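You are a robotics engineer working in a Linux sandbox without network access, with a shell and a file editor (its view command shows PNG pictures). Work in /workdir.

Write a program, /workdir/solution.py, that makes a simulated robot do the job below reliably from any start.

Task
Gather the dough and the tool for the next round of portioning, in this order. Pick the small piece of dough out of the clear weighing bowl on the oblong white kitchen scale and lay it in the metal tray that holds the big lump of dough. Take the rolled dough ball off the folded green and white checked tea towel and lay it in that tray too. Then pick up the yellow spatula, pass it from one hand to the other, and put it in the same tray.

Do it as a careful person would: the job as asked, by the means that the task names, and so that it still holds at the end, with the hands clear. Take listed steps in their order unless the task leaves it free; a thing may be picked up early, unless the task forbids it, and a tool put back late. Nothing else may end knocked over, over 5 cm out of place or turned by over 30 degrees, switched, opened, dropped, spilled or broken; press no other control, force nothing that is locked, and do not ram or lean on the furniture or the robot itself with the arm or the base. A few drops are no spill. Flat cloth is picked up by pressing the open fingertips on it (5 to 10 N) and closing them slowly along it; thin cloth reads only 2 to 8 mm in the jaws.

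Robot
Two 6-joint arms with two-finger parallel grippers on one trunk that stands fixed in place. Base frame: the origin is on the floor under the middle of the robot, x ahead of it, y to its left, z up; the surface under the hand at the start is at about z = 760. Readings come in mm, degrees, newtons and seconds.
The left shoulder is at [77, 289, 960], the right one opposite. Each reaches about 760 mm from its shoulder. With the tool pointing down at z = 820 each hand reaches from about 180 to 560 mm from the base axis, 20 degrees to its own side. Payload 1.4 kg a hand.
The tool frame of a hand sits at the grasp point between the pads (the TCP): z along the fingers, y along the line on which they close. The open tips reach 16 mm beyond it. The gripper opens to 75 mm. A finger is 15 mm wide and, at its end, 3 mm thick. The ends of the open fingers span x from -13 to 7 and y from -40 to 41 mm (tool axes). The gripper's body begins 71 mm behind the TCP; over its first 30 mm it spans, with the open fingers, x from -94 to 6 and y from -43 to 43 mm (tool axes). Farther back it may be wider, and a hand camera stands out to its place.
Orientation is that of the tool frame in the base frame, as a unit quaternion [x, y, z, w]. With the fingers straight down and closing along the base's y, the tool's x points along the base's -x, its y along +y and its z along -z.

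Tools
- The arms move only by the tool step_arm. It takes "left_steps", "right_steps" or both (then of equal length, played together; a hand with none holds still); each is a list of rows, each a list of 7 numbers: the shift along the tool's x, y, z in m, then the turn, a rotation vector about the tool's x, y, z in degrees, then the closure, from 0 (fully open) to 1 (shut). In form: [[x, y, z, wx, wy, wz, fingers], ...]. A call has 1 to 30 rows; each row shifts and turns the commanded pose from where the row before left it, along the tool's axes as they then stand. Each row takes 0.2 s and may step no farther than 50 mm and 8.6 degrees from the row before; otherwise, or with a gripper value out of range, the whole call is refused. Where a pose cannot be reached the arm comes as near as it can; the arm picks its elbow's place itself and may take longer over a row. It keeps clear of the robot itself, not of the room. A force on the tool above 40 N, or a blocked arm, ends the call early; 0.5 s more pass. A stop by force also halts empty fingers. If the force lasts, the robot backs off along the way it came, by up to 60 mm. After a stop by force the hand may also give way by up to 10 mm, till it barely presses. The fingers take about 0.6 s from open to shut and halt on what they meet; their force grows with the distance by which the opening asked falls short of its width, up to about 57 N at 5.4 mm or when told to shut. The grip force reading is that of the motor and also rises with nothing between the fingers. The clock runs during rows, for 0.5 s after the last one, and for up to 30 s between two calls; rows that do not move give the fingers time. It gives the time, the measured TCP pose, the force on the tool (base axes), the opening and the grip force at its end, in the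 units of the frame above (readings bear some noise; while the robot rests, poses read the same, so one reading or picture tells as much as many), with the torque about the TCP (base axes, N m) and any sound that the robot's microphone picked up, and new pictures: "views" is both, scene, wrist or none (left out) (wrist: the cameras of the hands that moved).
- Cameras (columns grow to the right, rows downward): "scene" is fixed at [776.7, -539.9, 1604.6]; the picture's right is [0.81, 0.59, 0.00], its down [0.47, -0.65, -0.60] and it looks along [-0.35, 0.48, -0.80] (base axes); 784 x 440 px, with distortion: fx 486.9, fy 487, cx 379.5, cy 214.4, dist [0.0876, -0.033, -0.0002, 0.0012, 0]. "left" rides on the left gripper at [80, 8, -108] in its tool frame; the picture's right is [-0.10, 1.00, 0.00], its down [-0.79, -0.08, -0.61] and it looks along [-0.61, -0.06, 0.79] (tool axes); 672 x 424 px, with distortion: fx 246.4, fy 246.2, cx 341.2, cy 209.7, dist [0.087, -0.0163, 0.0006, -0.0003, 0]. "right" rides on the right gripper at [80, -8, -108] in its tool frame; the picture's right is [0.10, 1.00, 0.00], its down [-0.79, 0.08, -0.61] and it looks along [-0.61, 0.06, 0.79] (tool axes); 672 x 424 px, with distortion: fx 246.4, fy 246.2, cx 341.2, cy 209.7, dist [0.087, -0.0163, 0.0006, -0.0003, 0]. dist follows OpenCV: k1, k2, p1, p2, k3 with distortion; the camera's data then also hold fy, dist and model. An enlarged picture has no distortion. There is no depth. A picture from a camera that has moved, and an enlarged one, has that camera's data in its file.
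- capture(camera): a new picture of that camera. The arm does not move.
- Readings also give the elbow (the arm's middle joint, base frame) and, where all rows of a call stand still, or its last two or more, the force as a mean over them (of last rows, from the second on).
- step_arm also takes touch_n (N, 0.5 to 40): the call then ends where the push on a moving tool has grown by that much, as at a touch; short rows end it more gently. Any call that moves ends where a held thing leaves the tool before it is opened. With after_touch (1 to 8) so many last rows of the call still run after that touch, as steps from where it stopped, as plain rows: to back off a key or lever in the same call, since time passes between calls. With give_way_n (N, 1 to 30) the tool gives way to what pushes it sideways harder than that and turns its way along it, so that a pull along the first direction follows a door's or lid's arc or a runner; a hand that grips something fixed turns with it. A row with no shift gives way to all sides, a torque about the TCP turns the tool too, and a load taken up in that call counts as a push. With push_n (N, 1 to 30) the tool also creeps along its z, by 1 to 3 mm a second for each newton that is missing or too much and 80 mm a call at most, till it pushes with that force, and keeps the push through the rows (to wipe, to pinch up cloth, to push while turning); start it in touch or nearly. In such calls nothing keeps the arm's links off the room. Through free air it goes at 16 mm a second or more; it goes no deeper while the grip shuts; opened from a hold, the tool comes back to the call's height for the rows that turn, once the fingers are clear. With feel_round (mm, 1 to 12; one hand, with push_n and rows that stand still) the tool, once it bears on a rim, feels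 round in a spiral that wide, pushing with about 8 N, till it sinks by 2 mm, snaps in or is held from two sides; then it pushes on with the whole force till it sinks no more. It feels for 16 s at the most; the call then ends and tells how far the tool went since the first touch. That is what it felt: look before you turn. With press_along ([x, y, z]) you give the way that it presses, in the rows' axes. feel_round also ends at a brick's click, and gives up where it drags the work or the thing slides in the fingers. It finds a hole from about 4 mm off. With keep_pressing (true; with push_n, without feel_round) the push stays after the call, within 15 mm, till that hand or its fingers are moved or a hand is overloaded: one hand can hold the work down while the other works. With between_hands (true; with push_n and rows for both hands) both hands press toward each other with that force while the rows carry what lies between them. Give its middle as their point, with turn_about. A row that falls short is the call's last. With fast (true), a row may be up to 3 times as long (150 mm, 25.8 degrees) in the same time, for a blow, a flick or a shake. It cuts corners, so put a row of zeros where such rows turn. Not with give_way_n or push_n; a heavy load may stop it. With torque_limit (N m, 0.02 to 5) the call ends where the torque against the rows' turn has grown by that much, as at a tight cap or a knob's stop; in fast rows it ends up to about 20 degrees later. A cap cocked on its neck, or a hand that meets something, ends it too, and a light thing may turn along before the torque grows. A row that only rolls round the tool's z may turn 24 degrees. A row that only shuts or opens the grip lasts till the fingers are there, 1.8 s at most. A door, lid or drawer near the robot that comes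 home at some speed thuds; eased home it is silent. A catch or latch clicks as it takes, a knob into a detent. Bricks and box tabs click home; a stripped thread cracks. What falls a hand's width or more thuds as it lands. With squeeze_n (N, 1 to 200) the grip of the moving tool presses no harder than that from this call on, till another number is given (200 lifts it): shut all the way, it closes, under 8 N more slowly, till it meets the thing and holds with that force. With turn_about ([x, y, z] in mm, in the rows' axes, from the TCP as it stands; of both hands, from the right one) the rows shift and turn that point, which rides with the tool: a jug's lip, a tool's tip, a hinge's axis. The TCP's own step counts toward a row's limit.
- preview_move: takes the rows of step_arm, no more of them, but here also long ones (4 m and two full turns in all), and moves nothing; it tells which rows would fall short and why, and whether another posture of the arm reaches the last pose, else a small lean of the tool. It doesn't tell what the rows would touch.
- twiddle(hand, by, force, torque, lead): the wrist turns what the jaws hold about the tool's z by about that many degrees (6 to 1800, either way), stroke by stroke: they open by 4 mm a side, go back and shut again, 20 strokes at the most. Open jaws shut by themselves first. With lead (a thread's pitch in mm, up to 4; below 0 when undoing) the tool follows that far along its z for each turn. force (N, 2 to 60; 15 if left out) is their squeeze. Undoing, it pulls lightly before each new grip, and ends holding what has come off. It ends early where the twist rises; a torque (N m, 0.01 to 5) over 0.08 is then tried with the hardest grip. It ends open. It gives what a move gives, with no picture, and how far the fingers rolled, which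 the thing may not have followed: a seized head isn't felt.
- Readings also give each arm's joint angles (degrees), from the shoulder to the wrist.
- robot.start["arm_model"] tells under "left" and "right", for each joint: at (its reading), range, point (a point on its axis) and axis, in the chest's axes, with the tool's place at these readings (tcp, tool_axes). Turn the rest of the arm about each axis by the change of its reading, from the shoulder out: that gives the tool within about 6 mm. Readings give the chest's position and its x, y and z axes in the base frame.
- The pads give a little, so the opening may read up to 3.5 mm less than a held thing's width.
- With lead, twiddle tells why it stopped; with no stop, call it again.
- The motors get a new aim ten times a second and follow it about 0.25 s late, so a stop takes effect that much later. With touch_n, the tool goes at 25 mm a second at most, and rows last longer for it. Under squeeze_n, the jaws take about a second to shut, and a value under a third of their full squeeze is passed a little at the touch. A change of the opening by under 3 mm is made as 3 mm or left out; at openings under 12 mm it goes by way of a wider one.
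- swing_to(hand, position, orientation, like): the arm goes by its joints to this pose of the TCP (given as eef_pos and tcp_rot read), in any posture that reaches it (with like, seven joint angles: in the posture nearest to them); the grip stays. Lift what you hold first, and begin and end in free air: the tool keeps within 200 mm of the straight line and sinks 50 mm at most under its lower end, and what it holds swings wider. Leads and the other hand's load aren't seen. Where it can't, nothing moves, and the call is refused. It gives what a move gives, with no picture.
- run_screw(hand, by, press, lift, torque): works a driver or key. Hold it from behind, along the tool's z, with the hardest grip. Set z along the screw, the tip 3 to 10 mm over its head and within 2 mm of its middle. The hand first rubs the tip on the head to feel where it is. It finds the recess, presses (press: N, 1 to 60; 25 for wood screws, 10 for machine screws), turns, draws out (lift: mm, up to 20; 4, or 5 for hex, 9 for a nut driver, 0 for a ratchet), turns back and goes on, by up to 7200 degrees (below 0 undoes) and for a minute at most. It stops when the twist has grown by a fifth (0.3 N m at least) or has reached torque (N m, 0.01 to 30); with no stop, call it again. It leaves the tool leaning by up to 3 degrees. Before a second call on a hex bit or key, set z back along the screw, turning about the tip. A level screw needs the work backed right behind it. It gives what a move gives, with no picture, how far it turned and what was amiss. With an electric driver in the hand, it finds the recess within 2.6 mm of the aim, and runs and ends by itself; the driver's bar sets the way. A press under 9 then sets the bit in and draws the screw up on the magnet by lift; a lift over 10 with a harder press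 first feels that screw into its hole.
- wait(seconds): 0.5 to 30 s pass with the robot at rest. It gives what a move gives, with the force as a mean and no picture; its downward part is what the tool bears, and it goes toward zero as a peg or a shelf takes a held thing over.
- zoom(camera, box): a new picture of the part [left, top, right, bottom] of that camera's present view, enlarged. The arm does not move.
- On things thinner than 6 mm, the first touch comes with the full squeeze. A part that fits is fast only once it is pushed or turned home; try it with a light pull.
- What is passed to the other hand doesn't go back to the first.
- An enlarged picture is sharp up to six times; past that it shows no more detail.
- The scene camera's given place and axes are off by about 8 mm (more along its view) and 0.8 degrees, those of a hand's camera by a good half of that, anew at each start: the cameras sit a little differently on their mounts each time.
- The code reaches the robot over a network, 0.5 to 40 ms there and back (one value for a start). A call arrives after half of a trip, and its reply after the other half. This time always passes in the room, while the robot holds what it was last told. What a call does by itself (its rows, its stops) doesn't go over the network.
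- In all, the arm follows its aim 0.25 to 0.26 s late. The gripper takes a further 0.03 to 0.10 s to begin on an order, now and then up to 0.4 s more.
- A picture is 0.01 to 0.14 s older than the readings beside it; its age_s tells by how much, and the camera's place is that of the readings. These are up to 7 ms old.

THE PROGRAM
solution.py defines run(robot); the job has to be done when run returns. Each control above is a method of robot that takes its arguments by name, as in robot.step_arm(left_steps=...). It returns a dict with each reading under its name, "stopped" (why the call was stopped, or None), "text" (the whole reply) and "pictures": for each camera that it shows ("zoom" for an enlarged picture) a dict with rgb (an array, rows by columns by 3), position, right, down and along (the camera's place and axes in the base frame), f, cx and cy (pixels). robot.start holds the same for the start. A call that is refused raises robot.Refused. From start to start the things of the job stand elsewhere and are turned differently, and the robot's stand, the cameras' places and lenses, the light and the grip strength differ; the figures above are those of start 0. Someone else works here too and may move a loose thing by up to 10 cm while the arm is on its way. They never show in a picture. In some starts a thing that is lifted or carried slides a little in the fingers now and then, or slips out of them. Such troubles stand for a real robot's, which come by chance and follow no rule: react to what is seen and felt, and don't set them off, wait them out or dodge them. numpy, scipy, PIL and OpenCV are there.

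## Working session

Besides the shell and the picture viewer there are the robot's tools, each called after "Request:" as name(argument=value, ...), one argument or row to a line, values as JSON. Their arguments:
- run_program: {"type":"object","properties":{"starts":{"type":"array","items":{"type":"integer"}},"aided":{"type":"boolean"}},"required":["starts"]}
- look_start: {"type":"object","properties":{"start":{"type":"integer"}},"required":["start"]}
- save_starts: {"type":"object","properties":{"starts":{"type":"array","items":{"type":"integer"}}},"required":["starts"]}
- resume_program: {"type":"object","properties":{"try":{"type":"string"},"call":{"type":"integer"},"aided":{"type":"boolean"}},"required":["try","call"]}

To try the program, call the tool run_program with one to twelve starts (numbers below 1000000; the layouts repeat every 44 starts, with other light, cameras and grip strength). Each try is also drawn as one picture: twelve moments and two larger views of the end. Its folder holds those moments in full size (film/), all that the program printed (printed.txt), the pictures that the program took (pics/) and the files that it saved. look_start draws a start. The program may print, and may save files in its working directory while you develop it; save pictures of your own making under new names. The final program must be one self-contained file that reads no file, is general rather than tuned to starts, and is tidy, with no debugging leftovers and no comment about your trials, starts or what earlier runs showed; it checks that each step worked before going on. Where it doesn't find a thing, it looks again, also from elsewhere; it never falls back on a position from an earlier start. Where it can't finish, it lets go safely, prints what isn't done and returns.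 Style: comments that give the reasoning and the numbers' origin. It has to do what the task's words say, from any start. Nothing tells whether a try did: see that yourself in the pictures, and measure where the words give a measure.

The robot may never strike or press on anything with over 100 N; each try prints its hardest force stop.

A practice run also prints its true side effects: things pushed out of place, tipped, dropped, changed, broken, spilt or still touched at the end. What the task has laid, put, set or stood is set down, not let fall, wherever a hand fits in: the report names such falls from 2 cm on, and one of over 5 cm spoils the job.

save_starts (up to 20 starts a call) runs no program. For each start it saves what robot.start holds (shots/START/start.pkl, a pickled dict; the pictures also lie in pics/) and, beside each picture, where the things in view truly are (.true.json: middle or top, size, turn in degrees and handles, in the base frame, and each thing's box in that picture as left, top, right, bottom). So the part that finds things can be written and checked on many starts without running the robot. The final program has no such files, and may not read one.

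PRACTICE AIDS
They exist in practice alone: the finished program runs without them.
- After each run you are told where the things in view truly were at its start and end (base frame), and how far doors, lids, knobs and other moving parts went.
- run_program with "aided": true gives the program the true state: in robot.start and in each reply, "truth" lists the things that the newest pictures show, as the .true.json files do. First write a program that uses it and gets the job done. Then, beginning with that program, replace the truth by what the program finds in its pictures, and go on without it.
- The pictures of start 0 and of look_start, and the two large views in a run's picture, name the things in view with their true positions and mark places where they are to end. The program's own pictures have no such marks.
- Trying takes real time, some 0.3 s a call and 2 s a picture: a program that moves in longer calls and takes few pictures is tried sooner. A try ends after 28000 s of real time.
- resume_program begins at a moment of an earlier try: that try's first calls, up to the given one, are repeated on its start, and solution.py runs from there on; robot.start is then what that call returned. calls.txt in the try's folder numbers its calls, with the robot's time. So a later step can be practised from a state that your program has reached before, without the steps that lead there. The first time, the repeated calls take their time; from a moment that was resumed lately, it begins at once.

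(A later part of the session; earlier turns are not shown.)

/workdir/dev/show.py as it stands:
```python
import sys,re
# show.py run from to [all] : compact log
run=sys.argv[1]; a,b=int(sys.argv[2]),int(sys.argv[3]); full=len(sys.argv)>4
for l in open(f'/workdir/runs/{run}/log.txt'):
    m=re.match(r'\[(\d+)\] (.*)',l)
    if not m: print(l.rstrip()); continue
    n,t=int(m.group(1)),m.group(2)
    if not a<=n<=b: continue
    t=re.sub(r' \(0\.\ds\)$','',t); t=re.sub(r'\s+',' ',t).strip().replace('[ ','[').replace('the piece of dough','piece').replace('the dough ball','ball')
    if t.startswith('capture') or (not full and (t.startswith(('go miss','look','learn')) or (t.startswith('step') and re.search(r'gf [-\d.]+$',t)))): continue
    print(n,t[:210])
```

```bash
cd /workdir; cat src/d_find.py src/e_eyes.py
```

```text
# ---------------------------------------------------------------- the things and their shapes
# Sizes are measured from top-down pictures. A thing that lies level has a "lie": x, y and yaw.

def level_pose(lie, z):
    return np.array([lie[0], lie[1], z]), turn(Z, lie[2])


def own_plane(lie, points):
    """The x and y of points in a level thing's own frame."""
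    return ((points[..., :2] - lie[:2]) @ turn(Z, lie[2])[:2, :2]).T


# The spatula's frame: the origin in the middle of its length, x toward the ring, z up.
SPATULA_LEVEL = TABLE + 3.5            # the handle is 7 thick and 11.6 wide
SPATULA_ENDS = np.array([[-91.5, 0, -2.0], [77.5, 0, 0]])     # blade's tip, ring's middle
SPATULA = np.vstack([block((-91, -17), (-20, 20), (-3.5, 0)), block((-17, 65), (-6, 6), (-3.5, 3.5)),
                     block((65, 91), (-12, 12), (-3.5, 3.5))])


def off_spatula(origin, rays):
    """By how much rays from one origin (all in the spatula's frame) miss it; below 0 they hit."""
    def crossing(z):
        return (origin + rays * (z - origin[2]) / rays[:, 2:]).T[:2]

    def off_box(x, y, start, end, half_width, corner):
        x, y = abs(x - (start + end) / 2) - (end - start) / 2 + corner, abs(y) - half_width + corner
        return np.hypot(x.clip(0), y.clip(0)) + np.maximum(x, y).clip(None, 0) - corner

    misses = []
    for face in (-1, 1):
        x, y = crossing(-2 + 1.3 * face)
        misses.append(off_box(x, y, -91.5, -16.5, 20, np.where(x < -55, 15, 5)))
        misses.append(off_box(*crossing(3.5 * face), -41, 66, 5.8, 0))
        x, y = crossing(1.5 * face)
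        misses.append(abs(np.hypot(x - 77.5, y) - 10.4) - 3.1)
    return np.min(misses, 0)


def yellow_outline(view, keep):
    """Rays through the edge of the yellow patches, where keep(rays) holds and nothing cuts them."""
    edge = view.yellow & ~ndimage.binary_erosion(view.yellow)
    rows, columns = np.nonzero(edge & ~ndimage.binary_dilation(view.hidden, iterations=2))
    if not len(rows):
        return np.zeros((0, 3))
    rays = view.rays(np.column_stack([columns, rows]))
    rays = rays[keep(rays)]
    return rays[::len(rays) // 400 + 1]


def fit_spatula(outlines, guess, play):
    """Fit the spatula to outlines [(view, rays)], near a guess and within play (3 turns, 3 shifts).

    Returns the pose and the share of the outline that it explains.
    """
    def misses(x):
        pose = chained(guess, small_pose(x[:6] * play))
        out = []
        for view, rays in outlines:
            origin, rot = chained(undone(pose), view.pose)
            pixel = np.linalg.norm(origin) / view.f
            out.append(off_spatula(origin, rays @ rot.T) / pixel + 0.7 + 0.25 * x[6])
        return np.concatenate(out)

    def weighed(x, width):
        # The edges of things in front of it fall inside the outline, so big misses count little.
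        # Neighbouring pixels err alike, so each counts as a third.
        miss = misses(x)
        return np.r_[np.sign(miss) * width * np.sqrt(np.log1p((miss / width) ** 2)) / 3, x]

    x = np.zeros(7)                    # the last is by how much blur has fattened the patch
    for width in (6.0, 1.0):
        x = least_squares(weighed, x, args=(width,), max_nfev=25, ftol=1e-4).x
    return chained(guess, small_pose(x[:6] * play)), np.mean(abs(misses(x)) < 2)


def find_spatula(view, level=SPATULA_LEVEL, play=(1, 1, 20, 30, 30, 3)):
    """The pose of the spatula, lying about level, or None."""
    labels, _ = ndimage.label(ndimage.binary_dilation(view.yellow, iterations=2))
    found = ndimage.value_indices(labels * view.yellow, ignore_value=0).values()
    for rows, columns in sorted(found, key=lambda patch: -len(patch[0]))[:2]:
        points = view.on_level(view.rays(np.column_stack([columns, rows])), level)
        middle = points.mean(0)
        axis = np.linalg.svd(points - middle, full_matrices=False)[2][0]
        along = (points - middle) @ axis
        rays = yellow_outline(view, lambda r: np.linalg.norm(
            view.on_level(r, level) - middle, axis=1) < 170)
        if len(rays) < 50 or not 70 < np.ptp(along) < 260:
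            continue
        # Either end may be the blade, and either may be hidden.
        fits = [fit_spatula([(view, rays)], (middle + axis * (end - 91 * np.sign(end)),
                                             turn(Z, atan2(axis[1], axis[0]) + flip)), np.array(play))
                for flip in (0, 180)
                for end in (along.min(), along.max())[:1 if np.ptp(along) > 170 else 2]]
        pose, share = max(fits, key=lambda fit: fit[1])
        if share > 0.75:
            return pose
    return None


class Rim:
    """The outline of a tray's or bowl's rim: a superellipse of some power at some level."""

    def __init__(self, half_length, half_width, power, level):
        self.half, self.power, self.level = np.array([half_length, half_width]), power, level
        angles = np.arange(0, 360, 2.5)
        points = np.array([cos(angles), sin(angles)])
        self.points = (points / self.share(*points)).T
        dx, dy = (np.roll(self.points, 1, 0) - np.roll(self.points, -1, 0)).T
        self.normals = atan2(dx, -dy)
        self.period = 90 if half_length == half_width else 180

    def share(self, x, y):
        """How far out points of its own plane lie: 0 in the middle, 1 at the rim."""
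        return (abs(x / self.half[0]) ** self.power
                + abs(y / self.half[1]) ** self.power) ** (1 / self.power)

    def edges(self, views, around, reach):
        """A top-down map (1 mm) of the edges at the rim's level: e ** (2i * their direction)."""
        x, y = np.meshgrid(*[np.arange(-reach, reach + 1.0)] * 2, indexing="ij")
        points = np.stack([x + around[0], y + around[1], 0 * x + self.level], -1)
        total, count = 0, 0
        for view in views:
            image = np.log(view.sample(view.grey, points) + 0.1)
            gx, gy = (ndimage.gaussian_filter(image, 1.0, order=o) for o in ((1, 0), (0, 1)))
            edge = ndimage.gaussian_filter((gx + 1j * gy) ** 2, 1.3)
            # Faint edges count nearly as much as strong ones; 1 % of brightness per mm is half.
            shown = ndimage.binary_erosion(view.shows(points), iterations=3)
            total, count = total + shown * edge / (abs(edge) + 0.01 ** 2), count + shown
        return total / np.maximum(count, 1)

    def fit(self, views, inside, reach):
        """The lie, within reach of a point, at which most of the rim shows, and how much (0 to 1)."""
        span = int(reach + np.linalg.norm(self.points, axis=1).max()) + 15
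        edges = self.edges(views, inside, span)

        def best(image, shifts, yaws):
            scores = []
            for yaw in yaws:
                points = self.points @ turn(Z, yaw)[:2, :2].T
                x, y = np.rint(shifts.T[:, :, None] + points.T[:, None] + span).astype(int)
                agreement = (image[x, y] * np.exp(-2j * np.radians(self.normals + yaw))).real
                scores.append((agreement * abs(agreement) ** 2).mean(1))
            scores = np.array(scores)
            return [(scores[i, j], shifts[j], yaws[i]) for i, j in enumerate(scores.argmax(1))]

        def square(half, step):
            return np.column_stack(combinations(*[np.arange(-half, half + 0.1, step)] * 2))

        rough = best(ndimage.gaussian_filter(edges, 1.5), square(reach, 4), range(0, self.period, 3))
        fine = [fit for _, shift, yaw in sorted(rough, key=lambda fit: -fit[0])[:6]
                for fit in best(edges, shift + square(4, 1), yaw + np.arange(-1.5, 2, 0.5))]
        score, shift, yaw = max(fine, key=lambda fit: fit[0])
        return np.r_[inside[:2] + shift, yaw], score

    def follow(self, views, lie, reach):
        """Fit it near a lie. Of the yaws that look alike, this gives the nearest."""
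        found, score = self.fit(views, lie, reach)
        found[2] -= self.period * round((found[2] - lie[2]) / self.period)
        return found, score


TRAY = Rim(144.0, 144.0, 30, TABLE + 27)
BOWL = Rim(124.0, 90.5, 2.8, TABLE + 104)


# ---------------------------------------------------------------- looking

# The beam that carries the arms overhangs the table.
BEAM_FRONT, BEAM_END, BEAM_TOP = 157.0, 433.0, 853.0
BEAM = block((-76, BEAM_FRONT), (-BEAM_END, BEAM_END), (787, BEAM_TOP), step=25)


def off_beam(points):
    """How far points are from the beam or the space under it; below 0, how deep they are in."""
    beyond = np.stack([points[..., 0] - BEAM_FRONT, abs(points[..., 1]) - BEAM_END,
                       points[..., 2] - BEAM_TOP], -1)
    return np.linalg.norm(beyond.clip(0), axis=-1) + beyond.max(-1).clip(None, 0)


def behind_beam(cameras, points):
    """Whether the beam hides, or all but hides, each point from each of some places above."""
    away = cameras[:, None] - points
    return off_beam(points + away * (BEAM_TOP - points[:, 2:]) / away[..., 2:]) < 6


def on_towel(spot):
    """Whether green checks show on a ring round a bit of dough."""
    rings = spot.at(TOWEL + DOUGH_MIDDLE) + np.vstack([25 * CIRCLE, 30 * CIRCLE, 35 * CIRCLE])
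    return spot.view.sample(spot.view.green, rings).mean() > 0.1


class Eyes:
    """Takes the pictures and keeps the calibration up to date with them."""

    def __init__(self, robot, calibration, arms):
        self.robot, self.calibration, self.arms = robot, calibration, arms
        self.white = {name: white_of(p["rgb"]) for name, p in robot.start["pictures"].items()}

    def take(self, camera, picture=None, veil=None):
        """A new view (or one of a picture just taken), not yet used for the calibration."""
        picture = picture or self.robot.capture(camera=camera)["pictures"][camera]
        joints = self.arms[camera].joints if camera in self.arms else None
        view = View(camera, joints, picture, self.white[camera])
        view.pose = self.calibration.camera(view)
        for hand, arm in self.arms.items():
            if camera in (hand, "scene"):
                for part in hand_parts(arm.opening):
                    view.cover(view.hidden, placed(arm.pose, part))
        view.cover(view.hidden, BEAM)
        if veil is not None:
            view.unveil(veil)
        view.spots = dough_blobs(view) + towel_checks(view)
        return view

    def look(self, camera, veil=None):
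        view = self.take(camera, veil=veil)
        self.calibration.sight(view)
        return view

    def refreshed(self, views):
        """Earlier views, placed by the calibration as it now stands."""
        for view in views:
            view.pose = self.calibration.camera(view)
        return views

    def learn(self, view):
        """Use a view of the undisturbed table, and make landmarks of what is new in it."""
        calibration = self.calibration
        view.pose = calibration.camera(view)
        rough = view.camera != "scene" and calibration.doubt(view.camera) > 2.5
        spatula = find_spatula(view, play=(5, 5, 20, 30, 30, 20) if rough else (1, 1, 20, 30, 30, 4))
        if spatula is not None and view.shows(placed(spatula, SPATULA_ENDS)).all():
            rays = unit((placed(spatula, SPATULA_ENDS) - view.pose[0]) @ view.pose[1])
            view.spots += [Spot(kind, view, ray) for kind, ray in zip(("blade", "ring"), rays)]
        calibration.sight(view)
        if view.camera != "scene" and len(view.paired) < 2:
            return
        new = {}
        for spot in view.spots:
            level = self.level_of(spot)
            known = calibration.marks[[kind == spot.kind for kind in calibration.kinds]]
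            if spot.whole and level and (spot.miss(known) > 16).all():
                new[calibration.add_mark(spot, *level)] = spot
        if new:
            calibration.sight(view, new)

    @staticmethod
    def level_of(spot):
        """A spot's level and the doubt in it, if its kind and surroundings tell them."""
        if spot.kind == "check":
            return TOWEL - 6, 2.0       # the cloth's middle lies lower than its folds
        if spot.kind != "dough":
            return SPATULA_LEVEL + SPATULA_ENDS[int(spot.kind == "ring"), 2], 0.8
        level = TRAY_FLOOR + DOUGH_MIDDLE
        if spot.slimness > 1.3 or not 11 < spot.size(level) < 16.5:
            return None
        if on_towel(spot):
            return TOWEL + DOUGH_MIDDLE, 1.5
        company = sum(s.kind == "dough" and s.miss(spot.at(level)) < 90 for s in spot.view.spots)
        return (level, 1.0) if company >= 3 else None

    def find_fingertips(self, views):
        """Fix the camera's place on its hand by the open fingers, which stay dark in all views."""
        view, hand = views[0], views[0].camera
        brightest = np.max([v.grey / np.percentile(v.grey, 85) for v in views], 0).clip(0, 0.7)
        for sign in (-1, 1):
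            view.pose = self.calibration.mounted(hand)
            points = finger(OPEN, sign)
            end = points[points[:, 2] > -12]
            tip = end[end[:, 2] > 5].mean(0)
            # The finger's end as it should look, drawn eight times as fine, and sought 24 px round.
            corner = view.pixels(tip).astype(int) - [14, 20]
            outline = cv2.convexHull(((view.pixels(end) - corner + 0.5) * 8).astype("i"))
            drawing = cv2.fillConvexPoly(np.ones((256, 224), np.float32), outline, 0)
            drawing = cv2.resize(drawing, (28, 32), interpolation=cv2.INTER_AREA)
            left, top = corner - 24
            window = brightest[top:top + 80, left:left + 76].astype(np.float32)
            match = cv2.matchTemplate(window, drawing, cv2.TM_CCOEFF_NORMED)
            _, likeness, _, best = cv2.minMaxLoc(ndimage.zoom(match, 193 / 49))
            if likeness > 0.8:
                seen = view.rays(view.pixels(tip) + np.array(best) / 4 - 24)[0]
                self.calibration.sight_own(hand, tip, seen)
        self.refreshed(views)
```

```bash
cd /workdir; cat src/c_calib.py; cat dev/wrap.py; cat dev/ed.py; cat dev/s.sh
```

```text
# ---------------------------------------------------------------- calibration
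# A hand lies some degrees and up to 20 mm from where it is read, and the cameras sit askew.
# A Kalman filter estimates these errors together with the places of landmarks (bits of dough,
# the towel's checks, the spatula's ends): every picture that shows some of them improves both.

GATE = 14.0                            # 99.9 % of the chi-square distribution in two dimensions

# Standard deviations. A camera's turn (3) and shift (3) on its mount come first in both.
SCENE_ERRORS = np.array([0.55] * 3 + [4.5, 4.5, 9.0])
ARM_ERRORS = np.array([0.35] * 3 + [3.0, 3.0, 7.0]
                      + [1.0, 1.0, 1.0, 3.5, 3.5, 3.5]      # joint offsets
                      + [0.0, 0.05, 0.2, 0.2, 0.0, 0.0]     # give, degrees per N m
                      + [0.5, 0.5, 0.0, 10.0, 6.0, 6.0])    # turn and shift of the arm's base
MOUNT, OFFSETS, GIVE, BASE = slice(0, 6), slice(6, 12), slice(12, 18), slice(18, 24)
USUAL_GIVE = np.array([0.0, 0.04, 0.6, 0.25, 0.0, 0.0])
PLAY = np.array([0.13] * 3 + [0.5] * 3)        # how far the gears let a hand stray at one reading
# What the model leaves out, as a drift for each 100 degrees that the joints travel.
DRIFT = np.r_[np.zeros(6), [0.05] * 3, [0.2] * 3, np.zeros(9), [0.7] * 3]


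def small_pose(errors):
    return errors[3:], Rotation.from_rotvec(errors[:3], degrees=True).as_matrix()


def bearings(rays):
    """Two numbers for a ray that stay close to angles in radians all over a wide picture."""
    return 2 * rays[..., :2] / (1 + rays[..., 2:])


def bearings_of(points, camera):
    return bearings(unit((points - camera[0]) @ camera[1]))


def pair_up(expected, cov, seen, allowed):
    """The likeliest pairing of expected bearings (n, 2; covariance cov) with seen ones (m, 2).

    The balls lie in a grid, so the nearest is often the wrong one. Each plausible first pair is
    therefore tried; it narrows down the others, which are then added, the best first.
    """
    n = len(expected)

    def gains(mean, cov, free):
        blocks = cov.reshape(n, 2, n, 2)[range(n), :, range(n)]
        off = seen[None] - mean[:, None]
        chi2 = np.einsum("nmi,nij,nmj->nm", off, np.linalg.inv(blocks + 1e-12 * np.eye(2)), off)
        # The log odds against a stray blob, of which there may be 30 to the steradian.
        odds = -0.5 * (chi2 + np.linalg.slogdet(blocks)[1][:, None]) - np.log(2 * np.pi * 30)
        return np.where(free & (chi2 < GATE), odds, -np.inf)

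    first = gains(expected, cov, allowed)
    pairings, tried = [], set()
    for pair in map(tuple, np.argwhere(first > -np.inf)):
        if pair in tried:
            continue
        mean, left, free, odds, score, pairs = expected, cov, allowed.copy(), first, 0.0, []
        while not pairs or odds[pair] > 0:
            mark, blob = pair
            rows = slice(2 * mark, 2 * mark + 2)
            gain = left[:, rows] @ np.linalg.inv(left[rows, rows])
            mean = mean + (gain @ (seen[blob] - mean[mark])).reshape(n, 2)
            left = left - gain @ left[rows]
            free[mark], free[:, blob] = False, False
            score += odds[pair]
            pairs.append(pair)
            odds = gains(mean, left, free)
            pair = np.unravel_index(odds.argmax(), odds.shape)
        tried.update(pairs)
        pairings.append((score, pairs))
    best, pairs = max(pairings, default=(0.0, []))
    rival = max((score for score, others in pairings
                 if len(set(others) & set(pairs)) < len(others) / 2), default=0.0)
    return pairs if best > max(rival, 0.0) + 3 else []


def slopes(function, x):
    """The derivatives of a function's result by each entry of x, along a new last axis."""
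    value = function(x)
    return np.stack([function(x + step) - value for step in 1e-3 * np.eye(len(x))], -1) / 1e-3


class Calibration:
    PARTS = {"scene": slice(0, 6), "left": slice(6, 30), "right": slice(30, 54)}
    MARKS = 54                         # where the landmarks' places begin in the state

    def __init__(self, start):
        self.state = np.zeros(self.MARKS)
        self.cov = np.diag(np.r_[SCENE_ERRORS, ARM_ERRORS, ARM_ERRORS] ** 2)
        self.last_joints = {hand: joints_read(start, hand) for hand in SIDE}
        self.mount = {name: camera_pose(picture) for name, picture in start["pictures"].items()}
        for hand, q in self.last_joints.items():
            self.mount[hand] = chained(undone(forward_kinematics(hand, q)), self.mount[hand])
        self.kinds, self.sizes, self.blurs = [], [], []      # one entry for each landmark

    @property
    def marks(self):
        return self.state[self.MARKS:].reshape(-1, 3)

    def errors(self, name):
        return self.state[self.PARTS[name]]

    def doubt(self, hand):
        """How uncertain the wrist's offsets still are, in degrees."""
        return np.sqrt(self.cov.diagonal()[self.PARTS[hand]][OFFSETS][3:].max())

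    @staticmethod
    def base_error(hand, errors):
        shift, rot = small_pose(errors[BASE])
        return shift + arm_base(hand) - rot @ arm_base(hand), rot

    @staticmethod
    def joint_error(q, errors):
        return errors[OFFSETS] + (USUAL_GIVE + errors[GIVE]) * gravity_torques(q)

    def true_pose(self, hand, q, errors=None):
        """Where the hand really is when its joints read q."""
        errors = self.errors(hand) if errors is None else errors
        return chained(self.base_error(hand, errors),
                       forward_kinematics(hand, q + self.joint_error(q, errors)))

    def joints_for(self, hand, pose):
        """What the joints read when the hand is really at a pose (or at each of a stack)."""
        errors = self.errors(hand)
        true = inverse_kinematics(hand, chained(undone(self.base_error(hand, errors)), pose))
        return true - self.joint_error(true - self.joint_error(true, errors), errors)

    def mounted(self, name, errors=None):
        """A camera's pose on its hand, or the scene camera's in the room."""
        errors = self.errors(name) if errors is None else errors
        return chained(self.mount[name], small_pose(errors[MOUNT]))

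    def camera(self, view, errors=None):
        if view.camera == "scene":
            return self.mounted("scene", errors)
        return chained(self.true_pose(view.camera, view.joints, errors),
                       self.mounted(view.camera, errors))

    def add_mark(self, spot, level, level_error):
        """Make a landmark of a spot whose level is known; sight() then has to pin it down."""
        self.state = np.r_[self.state, spot.at(level)]
        self.cov = np.pad(self.cov, (0, 3))
        self.cov[-3:, -3:] = np.diag([50.0, 50.0, level_error]) ** 2
        self.kinds.append(spot.kind)
        self.sizes.append(spot.size(level))
        # The middle of a ball shows alike from all sides, that of other things within 1 mm.
        self.blurs.append(0.4 if spot.kind == "dough" and spot.slimness < 1.15 else 1.0)
        return len(self.kinds) - 1

    def forget(self, mark):
        self.kinds[mark] = None

    def plausible(self, jacobian, noise, surprise):
        cov = jacobian @ self.cov @ jacobian.T + noise
        return surprise @ np.linalg.solve(cov, surprise) < GATE * len(surprise) / 2

    def corrected(self, jacobian, noise, surprise):
        """The Kalman step: the new state and covariance."""
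        cov = jacobian @ self.cov @ jacobian.T + noise
        gain = np.linalg.solve(cov, jacobian @ self.cov).T
        return self.state + gain @ surprise, self.cov - gain @ cov @ gain.T

    def expect(self, view, state):
        """The landmarks' bearings, linearised at a state: values, Jacobian and noise."""
        part, marks = self.PARTS[view.camera], state[self.MARKS:].reshape(-1, 3)
        camera, n = self.camera(view, state[part]), len(marks)
        by_errors = slopes(lambda e: bearings_of(marks, self.camera(view, e)).ravel(), state[part])
        by_places = slopes(lambda shift: bearings_of(marks + shift, camera), np.zeros(3))
        jacobian = np.zeros((2 * n, len(state)))
        jacobian[:, part], jacobian[:, self.MARKS:] = by_errors, block_diag(*by_places)
        play = by_errors[:, MOUNT] * PLAY * (view.camera != "scene")
        blur = np.hypot(self.blurs / np.linalg.norm(marks - camera[0], axis=1), 0.4 / view.f)
        expected = bearings_of(marks, camera) + (jacobian @ (self.state - state)).reshape(n, 2)
        return expected, jacobian, play @ play.T + np.diag(np.repeat(blur, 2) ** 2)

    def sight(self, view, given=None):
        """Take in a view's spots, paired with landmarks as given or else as is likeliest."""
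        spots = list(given.values()) if given else [s for s in view.spots if s.whole]
        if not spots or not self.kinds:
            return
        if view.camera != "scene":
            part = np.arange(self.MARKS)[self.PARTS[view.camera]]
            travel = np.linalg.norm(view.joints - self.last_joints[view.camera])
            self.cov[part, part] += DRIFT ** 2 * travel / 100
            self.last_joints[view.camera] = view.joints
        view.pose = self.camera(view)
        away = self.marks - view.pose[0]
        sizes = np.outer(np.linalg.norm(away, axis=1), [s.radius for s in spots])
        allowed = np.array([[s.kind == kind and (kind != "dough" or 0.8 < size / own < 1.25)
                             for s, size in zip(spots, row)]
                            for kind, own, row in zip(self.kinds, self.sizes, sizes)])
        allowed &= (unit(away) @ view.pose[1][:, 2] > 0.3)[:, None]
        seen, state = bearings(np.array([s.ray for s in spots])), self.state
        unsure = view.camera != "scene" and self.doubt(view.camera) > 2.5
        for _ in range(3 if unsure else 2):    # a hand's first picture may be 8 degrees off
            expected, jacobian, noise = self.expect(view, state)
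            pairs = [(mark, i) for i, mark in enumerate(given)] if given else pair_up(
                expected, jacobian @ self.cov @ jacobian.T + noise, seen, allowed)
            # Until a hand's errors are known, balls and checks have to be five to be told
            # apart. The spatula's ends can't be mistaken, so they count three each.
            proof = sum(1 if spots[i].kind in ("dough", "check") else 3 for _, i in pairs)
            if proof < (5 if unsure and not given else 1):
                return
            marks, which = np.array(pairs).T
            rows = (2 * marks[:, None] + [0, 1]).ravel()
            step = jacobian[rows], noise[np.ix_(rows, rows)], (seen[which] - expected[marks]).ravel()
            if given and not self.plausible(*step):
                return
            state, cov = self.corrected(*step)
        self.state, self.cov = state, cov
        view.paired.update({mark: spots[i] for mark, i in pairs})
        view.pose = self.camera(view)

    def sight_own(self, hand, point, ray):
        """Take in the ray on which a hand's camera sees a point of that same hand."""
        def expected(errors):
            return bearings_of(point, self.mounted(hand, errors))

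        jacobian = np.zeros((2, len(self.state)))
        jacobian[:, self.PARTS[hand]] = slopes(expected, self.errors(hand))
        noise = np.eye(2) * 0.003 ** 2         # three quarters of a pixel
        surprise = bearings(ray) - expected(self.errors(hand))
        if self.plausible(jacobian, noise, surprise):
            self.state, self.cov = self.corrected(jacobian, noise, surprise)



# ======== development only: logging and recording ========
import pickle as _pk, time as _tm, traceback as _tb, functools as _ft
np.set_printoptions(precision=1, suppress=True, linewidth=200)
_LOG = open("log.txt", "w")
_N = [0]
_TRUTH = {}
_REC = []
def _log(*a):
    print(f"[{_N[0]}]", *a, file=_LOG, flush=True)
def _note(r):
    for t in r.get("truth") or []:
        if "centre" not in t: continue
        c = np.array(t["centre"], float); n = t["name"]
        if n in ("dough piece", "dough ball"):
            _TRUTH.setdefault("dough", {})[tuple(c.round())] = _N[0]
        else:
            _TRUTH[n] = t
class _Robot:
    def __init__(s, robot):
        s._r, s.start, s.Refused = robot, robot.start, robot.Refused
        _note(robot.start); _REC.append(("start", {}, robot.start))
    def __getattr__(s, name):
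        f = getattr(s._r, name)
        def call(**k):
            r = f(**k); _N[0] += 1; _note(r); _REC.append((name, k, r))
            if name == "step_arm":
                h = "left" if "left_steps" in k else "right"
                _log("   step", h[0], len(k[h + "_steps"]), "rows ->", np.array(r[h + "_eef_pos"]), "F", np.array(r[h + "_force"]), "w", r[h + "_gripper_width"], "gf", r[h + "_grasp_force"],
                     r["stopped"] or "", *[f"{q}: {v}" for q, v in r.items() if "reach" in q or "sound" in q or "short" in q or "heard" in q])
            elif name == "capture":
                _log("   capture", k["camera"])
            return r
        return call
def _near(p):
    d = _TRUTH.get("dough")
    if not d: return ""
    last = max(d.values()); c = np.array([k for k, v in d.items() if v == last])
    return "err %s" % (p - c[np.linalg.norm(c - p, axis=1).argmin()])
def _sp(pose):
    t = _TRUTH.get("spatula")
    s = "%s yaw %.1f x.z %.2f y.z %.2f" % (pose[0], atan2(-pose[1][1, 0], -pose[1][0, 0]), pose[1][2, 0], pose[1][2, 1])
    return s + (" err %s true yaw %s" % (pose[0] - t["centre"], t.get("yaw")) if t else "")
def _wrap(owner, name, after):
    f = getattr(owner, name) if not isinstance(owner, dict) else owner[name]
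    @_ft.wraps(f)
    def g(*a, **k):
        t = _tm.process_time(); r = f(*a, **k)
        try: _log(name, after(r, *a, **k), "(%.1fs)" % (_tm.process_time() - t))
        except Exception as e: _log(name, "log error", repr(e))
        return r
    if isinstance(owner, dict): owner[name] = g
    else: setattr(owner, name, g)
def _desc(arm, pose):
    return "" if pose is None else "%s %s tilt %.0f q %s" % (arm.hand, pose[0], 90 - steepness(pose[1][:, 2]), arm.calibration.joints_for(arm.hand, pose).round())
_G = globals()
_wrap(Eyes, "learn", lambda r, s, v: (v.camera, len(v.spots), len(v.paired), len(s.calibration.marks), [round(float(s.calibration.doubt(h)), 2) for h in SIDE]))
_wrap(Eyes, "look", lambda v, s, c, *a: (c, len(v.spots), len(v.paired)))
def _bowl():
    return [(t["name"], t["centre"], t.get("yaw")) for n, t in _TRUTH.items() if n != "dough" and "bowl" in n and "weigh" in n]
_wrap(Rim, "fit", lambda r, s, v, i, reach: "%s %s reach %s -> %s %.2f %s" % ("tray" if s is TRAY else "bowl", v[0].camera, reach, r[0], r[1], _bowl() if s is BOWL else ""))
_wrap(_G, "plan_stroke", lambda r, arm, room, goal: "%s from %s to %s goal %s" % (_desc(arm, chained(level_pose(room.bowl, 0), r[0])), room.bowl, r[2][-1], goal))
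_wrap(_G, "plan_bowl_turn", lambda r, *a: "%.1f %s" % r)
_wrap(Dough, "spot", lambda r, s, v, **k: "%s %s %s mark %s used %s %s %s" % (s.name, v.camera, r, s.mark, s.mark in v.paired, s.place, _near(s.place)) + (" size %.1f slim %.2f" % (v.paired[s.mark].size(s.place[2]), v.paired[s.mark].slimness) if s.mark in v.paired else ""))
_wrap(Spatula, "spot", lambda r, s, v, **k: "%s %s %s" % (v.camera, r, _sp(s.lying)))
_wrap(Spatula, "fitted", lambda r, s, v, g, p: "%s " % v[0].camera + ("None" if r is None else "%s change %s %s" % (_sp(r), chained(undone(g), r)[0], Rotation.from_matrix(g[1].T @ r[1]).as_rotvec(degrees=True))))
_wrap(Arm, "settle", lambda r, s, p, **k: "%s miss %s rot %s" % (s.hand, s.pose[0] - p[0], Rotation.from_matrix(s.pose[1] @ p[1].T).as_rotvec(degrees=True)))
_wrap(Arm, "go", lambda r, s, p, *a, **k: "      miss %s" % (s.pose[0] - p[0]))
_wrap(Dough, "follow_grip", lambda r, s: "%s %s" % (r, s.held_at))
_wrap(Spatula, "follow_grip", lambda r, s: "%s grip %s %s" % (r, s.grip[0], s.grip[1][:, 2] * 57))
_wrap(_G, "travel", lambda r, arm, room, goal: "%s miss %s" % (_desc(arm, goal), arm.pose[0] - goal[0]))
_wrap(_G, "plan_dough_grip", lambda r, arm, room, m, ra, ax, mo=None: "%.1f (moved)" % r[0] if mo else "%.1f %s radius %.1f focus %s" % (r[0], _desc(arm, r[1]), ra, ax) + (" crowd %.1f open %.0f" % (room.crowding(arm, r[1], r[2]), r[2]) if r[1] else ""))
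_wrap(_G, "plan_dough_place", lambda r, arm, room, t, h, k: "%.1f %s held %s" % (r[0], _desc(arm, r[1]), h))
_wrap(_G, "plan_pass", lambda r, *a: "%s give %s take %s meet %s" % (r[0].hand, r[1][0], r[2][0], r[3][0]))
_wrap(Thing, "deliver", lambda r, s: s.name + " done")
_wrap(Bench, "withdraw", lambda r, s: "")
_run = run
def run(robot):
    try:
        _run(_Robot(robot))
    except Exception:
        print(_tb.format_exc()[-900:]); _log(_tb.format_exc())
    _log("cpu", _tm.process_time())
    _pk.dump(_REC, open("rec.pkl", "wb"))
def rep(f,a,b):
    f=f if '/' in f else f'/workdir/src/{f}.py'
    t=open(f).read(); assert t.count(a)==1,(a,t.count(a)); open(f,'w').write(t.replace(a,b))
def span(f,a,b,new):
    f=f if '/' in f else f'/workdir/src/{f}.py'
    t=open(f).read(); assert t.count(a)==1,(a,t.count(a)); i=t.index(a); k=t.index(b,i) if b else len(t); open(f,'w').write(t[:i]+new+t[k:])
#!/bin/bash
python /workdir/dev/show.py $1 $2 $3 $4 | grep -v "(moved)\|plan_dough_place\|grip inf\|223. -\?463\|tray scene" | cut -c1-${W:-190}
```

```bash
cd /workdir; cat dev/t_first.py; cat dev/t_held.py; cat dev/t_track.py; cat dev/t_grips2.py; ls runs | tail -20; nproc
```

```text
from t_plan import *
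import os
from multiprocessing import Pool
def one(i):
    s,T,R,t0,a,arms,room=setup(i)
    rob=types.SimpleNamespace(start=s); b=Bench(rob); b.room=room; room.bowl=None
    v=b.first['scene']; b.eyes.learn(v)
    for t in room.trays: t.take_stock([v])
    piece=np.array(T['dough piece']['centre']); ball=np.array(T['dough ball']['centre'])
    o=[]
    for blob,m in b.loose_dough(v):
        p=blob.at(BOWL_FLOOR+DOUGH_MIDDLE)
        if on_towel(blob): o.append('BALL' if np.linalg.norm(m-ball)<35 else 'falseball%s'%m.round()); continue
        if any(t.holds(m) for t in room.trays): continue
        lie,sc=BOWL.fit([v],p,85); far=min(np.linalg.norm((p-arm_base(h))[:2]) for h in SIDE)
        o.append(('PIECE' if np.linalg.norm(p-piece)<35 else 'x')+' %.2f/%d'%(sc,far))
    sp=find_spatula(v); sp='-' if sp is None else '%.0f'%np.linalg.norm(sp[0]-T['spatula']['centre'])
    return '%d m%d sp%s '%(i,len(b.calibration.marks),sp)+' '.join(sorted(o))
if __name__=='__main__':
    with Pool(4) as p:
        for r in p.imap(one,sorted(map(int,os.listdir('/workdir/shots')))): print(r,end=' | ')
import pickle,sys,numpy as np
from scipy.spatial.transform import Rotation
np.set_printoptions(precision=1,suppress=True)
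R=pickle.load(open(f'/workdir/runs/{sys.argv[1]}/rec.pkl','rb'))
for i in range(int(sys.argv[2]),int(sys.argv[3])):
    n,k,r=R[i]
    if n!='step_arm': continue
    h='left' if 'left_steps' in k else 'right'
    p=np.array(r[h+'_eef_pos']); rot=Rotation.from_quat(r[h+'_tcp_rot']).as_matrix()
    T=[t for t in r.get('truth') or [] if 'dough' in t['name'] and 'centre' in t]
    t=min(T,key=lambda t:np.linalg.norm(np.array(t['centre'])-p)) if T else None
    print(i,len(k[h+'_steps']),'cmd %.1f'%(75*(1-k[h+'_steps'][-1][6])),r[h+'_gripper_width'],r[h+'_grasp_force'],p,t and t['centre'],t and (t['centre']-p)@rot,(r['stopped'] or '')[:60],r.get('heard',''))
import sys,pickle,numpy as np
run,name,a,b=sys.argv[1],sys.argv[2],int(sys.argv[3]),int(sys.argv[4])
rec=pickle.load(open(f'/workdir/runs/{run}/rec.pkl','rb'))
for n in range(a,min(b+1,len(rec))):
    nm,k,r=rec[n]
    h='left' if 'left_steps' in k else 'right'
    print(n,nm,r.get('time'),r.get(h+'_eef_pos'),[(t['centre'],t.get('yaw')) for t in r.get('truth') or [] if t['name']==name], r.get('heard',''))
import pickle,sys,glob,numpy as np
rows=[]
for d in sorted(sum([glob.glob(f'/workdir/runs/{p}') for p in sys.argv[1:]],[])):
    try: R=pickle.load(open(d+'/rec.pkl','rb'))
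    except Exception: continue
    S=[(i,k,r,'left' if 'left_steps' in k else 'right') for i,(n,k,r) in enumerate(R) if n=='step_arm']
    for a in range(2,len(S)-1):
        i,k,r,h=S[a]; c=lambda s:75*(1-s[1][s[3]+'_steps'][-1][6])
        if 10<c(S[a])<28 and 2<c(S[a-1])-c(S[a])<7 and len(S[a+1][1][S[a+1][3]+'_steps'])>5:
            p=np.array(r[h+'_eef_pos']); T=lambda r:[np.array(t['centre']) for t in r.get('truth') or [] if 'dough' in t['name'] and 'centre' in t]
            if not T(r): continue
            t0=min(T(r),key=lambda t:np.linalg.norm(t-p)); r1=S[a+1][2]
            if np.linalg.norm(t0-p)>25: continue
            t1=min(T(r1),key=lambda t:np.linalg.norm((t-t0)[:2]))
            rows.append((r[h+'_gripper_width']-c(S[a]),r[h+'_grasp_force'],r['time']-S[a-1][2]['time'],t1[2]-t0[2]>5,r1[h+'_gripper_width']-r[h+'_gripper_width']))
rows.sort()
print(len(rows),' '.join(('%.1f/%.1f/%.1fs'%r[:3])+('' if r[3] else ' FAIL%+.0f'%r[4])+' |' for r in rows))
021_start31
021_start34
021_start6
022_start31
023_start31
024_start0
024_start31
025_start13
025_start25
025_start31
026_start13
027_start13
028_start114
028_start13
028_start134
028_start186
028_start255
028_start34
028_start80
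028_start83
2
```

```bash
cd /workdir; python dev/t_grips2.py '02*' | fold -w 200; for s in 114 13 134 34 80 83; do grep -h "follow_grip" runs/028_start$s/log.txt | grep -v grip\ \\[ | head -12; echo; done
```

```text
78 -1.9/2.1/1.5s FAIL+3 | -1.7/0.3/1.5s | -1.6/0.7/1.3s FAIL+3 | -1.6/1.7/1.5s | -1.5/1.3/1.5s | -1.3/0.6/1.5s | -1.1/0.1/1.5s | -1.0/0.2/1.6s | -1.0/0.5/1.6s | -0.7/0.5/1.5s | -0.6/0.2/1.3s | -0.6/0.
5/1.5s | -0.4/0.1/1.5s | -0.4/0.6/1.4s | -0.4/0.4/1.5s | -0.4/0.6/1.5s | -0.3/0.8/1.3s | -0.2/1.1/1.4s | -0.2/0.0/1.7s FAIL+0 | -0.2/0.1/1.3s | -0.2/0.0/1.3s | -0.1/0.6/1.4s | -0.1/1.0/1.5s | -0.1/0.5
/1.3s | -0.1/0.1/1.5s | -0.1/0.1/1.8s | -0.1/0.2/1.3s | -0.1/0.3/1.3s | -0.1/0.4/1.3s | -0.1/0.5/1.4s | -0.1/0.1/1.4s | -0.1/0.3/1.3s | -0.0/0.4/1.3s | 0.0/0.0/1.3s | 0.0/0.0/1.4s | 0.0/0.2/1.3s | 0.0
/0.2/1.6s | 0.0/0.3/1.4s | 0.0/0.3/1.6s | 0.0/0.5/1.6s | 0.0/0.6/1.3s | 0.0/0.3/1.3s | 0.1/0.0/1.5s | 0.1/0.0/1.6s FAIL+0 | 0.1/0.1/1.3s | 0.1/0.7/1.3s | 0.1/0.9/1.3s | 0.1/0.2/1.5s | 0.2/0.1/1.5s | 0
.2/0.9/1.3s | 0.2/1.3/1.3s | 0.2/0.1/1.3s | 0.2/0.2/1.3s | 0.2/0.2/1.3s | 0.2/0.2/1.6s | 0.2/0.3/1.4s | 0.2/0.4/1.3s | 0.2/0.4/1.3s | 0.2/0.4/1.6s | 0.2/0.5/1.3s | 0.2/0.6/1.3s | 0.2/0.7/1.3s | 0.2/0.
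7/1.3s | 0.2/1.2/1.4s | 0.2/1.3/1.6s | 0.2/0.0/1.5s | 0.2/0.1/1.3s | 0.2/0.1/6.2s | 0.3/0.2/1.4s | 0.3/2.8/1.3s | 0.4/0.1/1.5s | 0.4/0.7/1.8s FAIL+0 | 0.6/0.2/1.3s | 0.6/0.0/1.9s FAIL+0 | 0.6/0.0/1.9s
 FAIL+0 | 0.7/0.0/1.7s FAIL+0 | 0.8/0.0/1.9s FAIL+0 | 0.9/0.5/1.8s FAIL-0 |
[34] follow_grip True [ 2.8  0.  14.2] (0.1s)
[39] follow_grip True [ 2.9  0.  14.2] (0.1s)
[61] follow_grip True [-1.3  0.  10.3] (0.1s)
[66] follow_grip True [-1.4  0.  10.2] (0.1s)

[34] follow_grip True [ 2.7 -0.  12.6] (0.1s)
[39] follow_grip True [ 2.   0.  12.1] (0.1s)
[59] follow_grip True [-2.8  0.   8.2] (0.1s)
[64] follow_grip True [-3.   0.   8.1] (0.1s)

[33] follow_grip True [ 1.4  0.  11.4] (0.1s)
[38] follow_grip True [ 1.2  0.  11.2] (0.1s)
[58] follow_grip True [-2.   0.   9.4] (0.1s)
[63] follow_grip True [-7.9 -0.   5. ] (0.1s)

[35] follow_grip True [-0.1  0.  11.4] (0.1s)
[40] follow_grip True [ 0.   0.  11.4] (0.1s)
[62] follow_grip True [ 4.5 -0.  15.5] (0.1s)
[67] follow_grip False [ 4.5 -0.  15.5] (0.1s)
[89] follow_grip True [-2.8  0.  11.1] (0.1s)
[94] follow_grip False [-2.8  0.  11.1] (0.1s)
[116] follow_grip True [-5.5  0.   8.1] (0.1s)
[121] follow_grip True [-1.6  0.  10.8] (0.1s)

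[35] follow_grip True [ 5.3 -0.  13.3] (0.1s)
[40] follow_grip True [ 5.5 -0.  13.4] (0.1s)
[60] follow_grip True [-1.5  0.   8.5] (0.1s)
[65] follow_grip True [-1.8  0.   8.2] (0.1s)

[38] follow_grip False [-1.6 -0.   9.7] (0.1s)
[59] follow_grip True [-0.2  0.  10.8] (0.1s)
[64] follow_grip True [-4.6  0.   7.5] (0.1s)
[88] follow_grip True [ 1.7  0.  14. ] (0.1s)
[93] follow_grip True [-6.1  0.   8.1] (0.1s)
```

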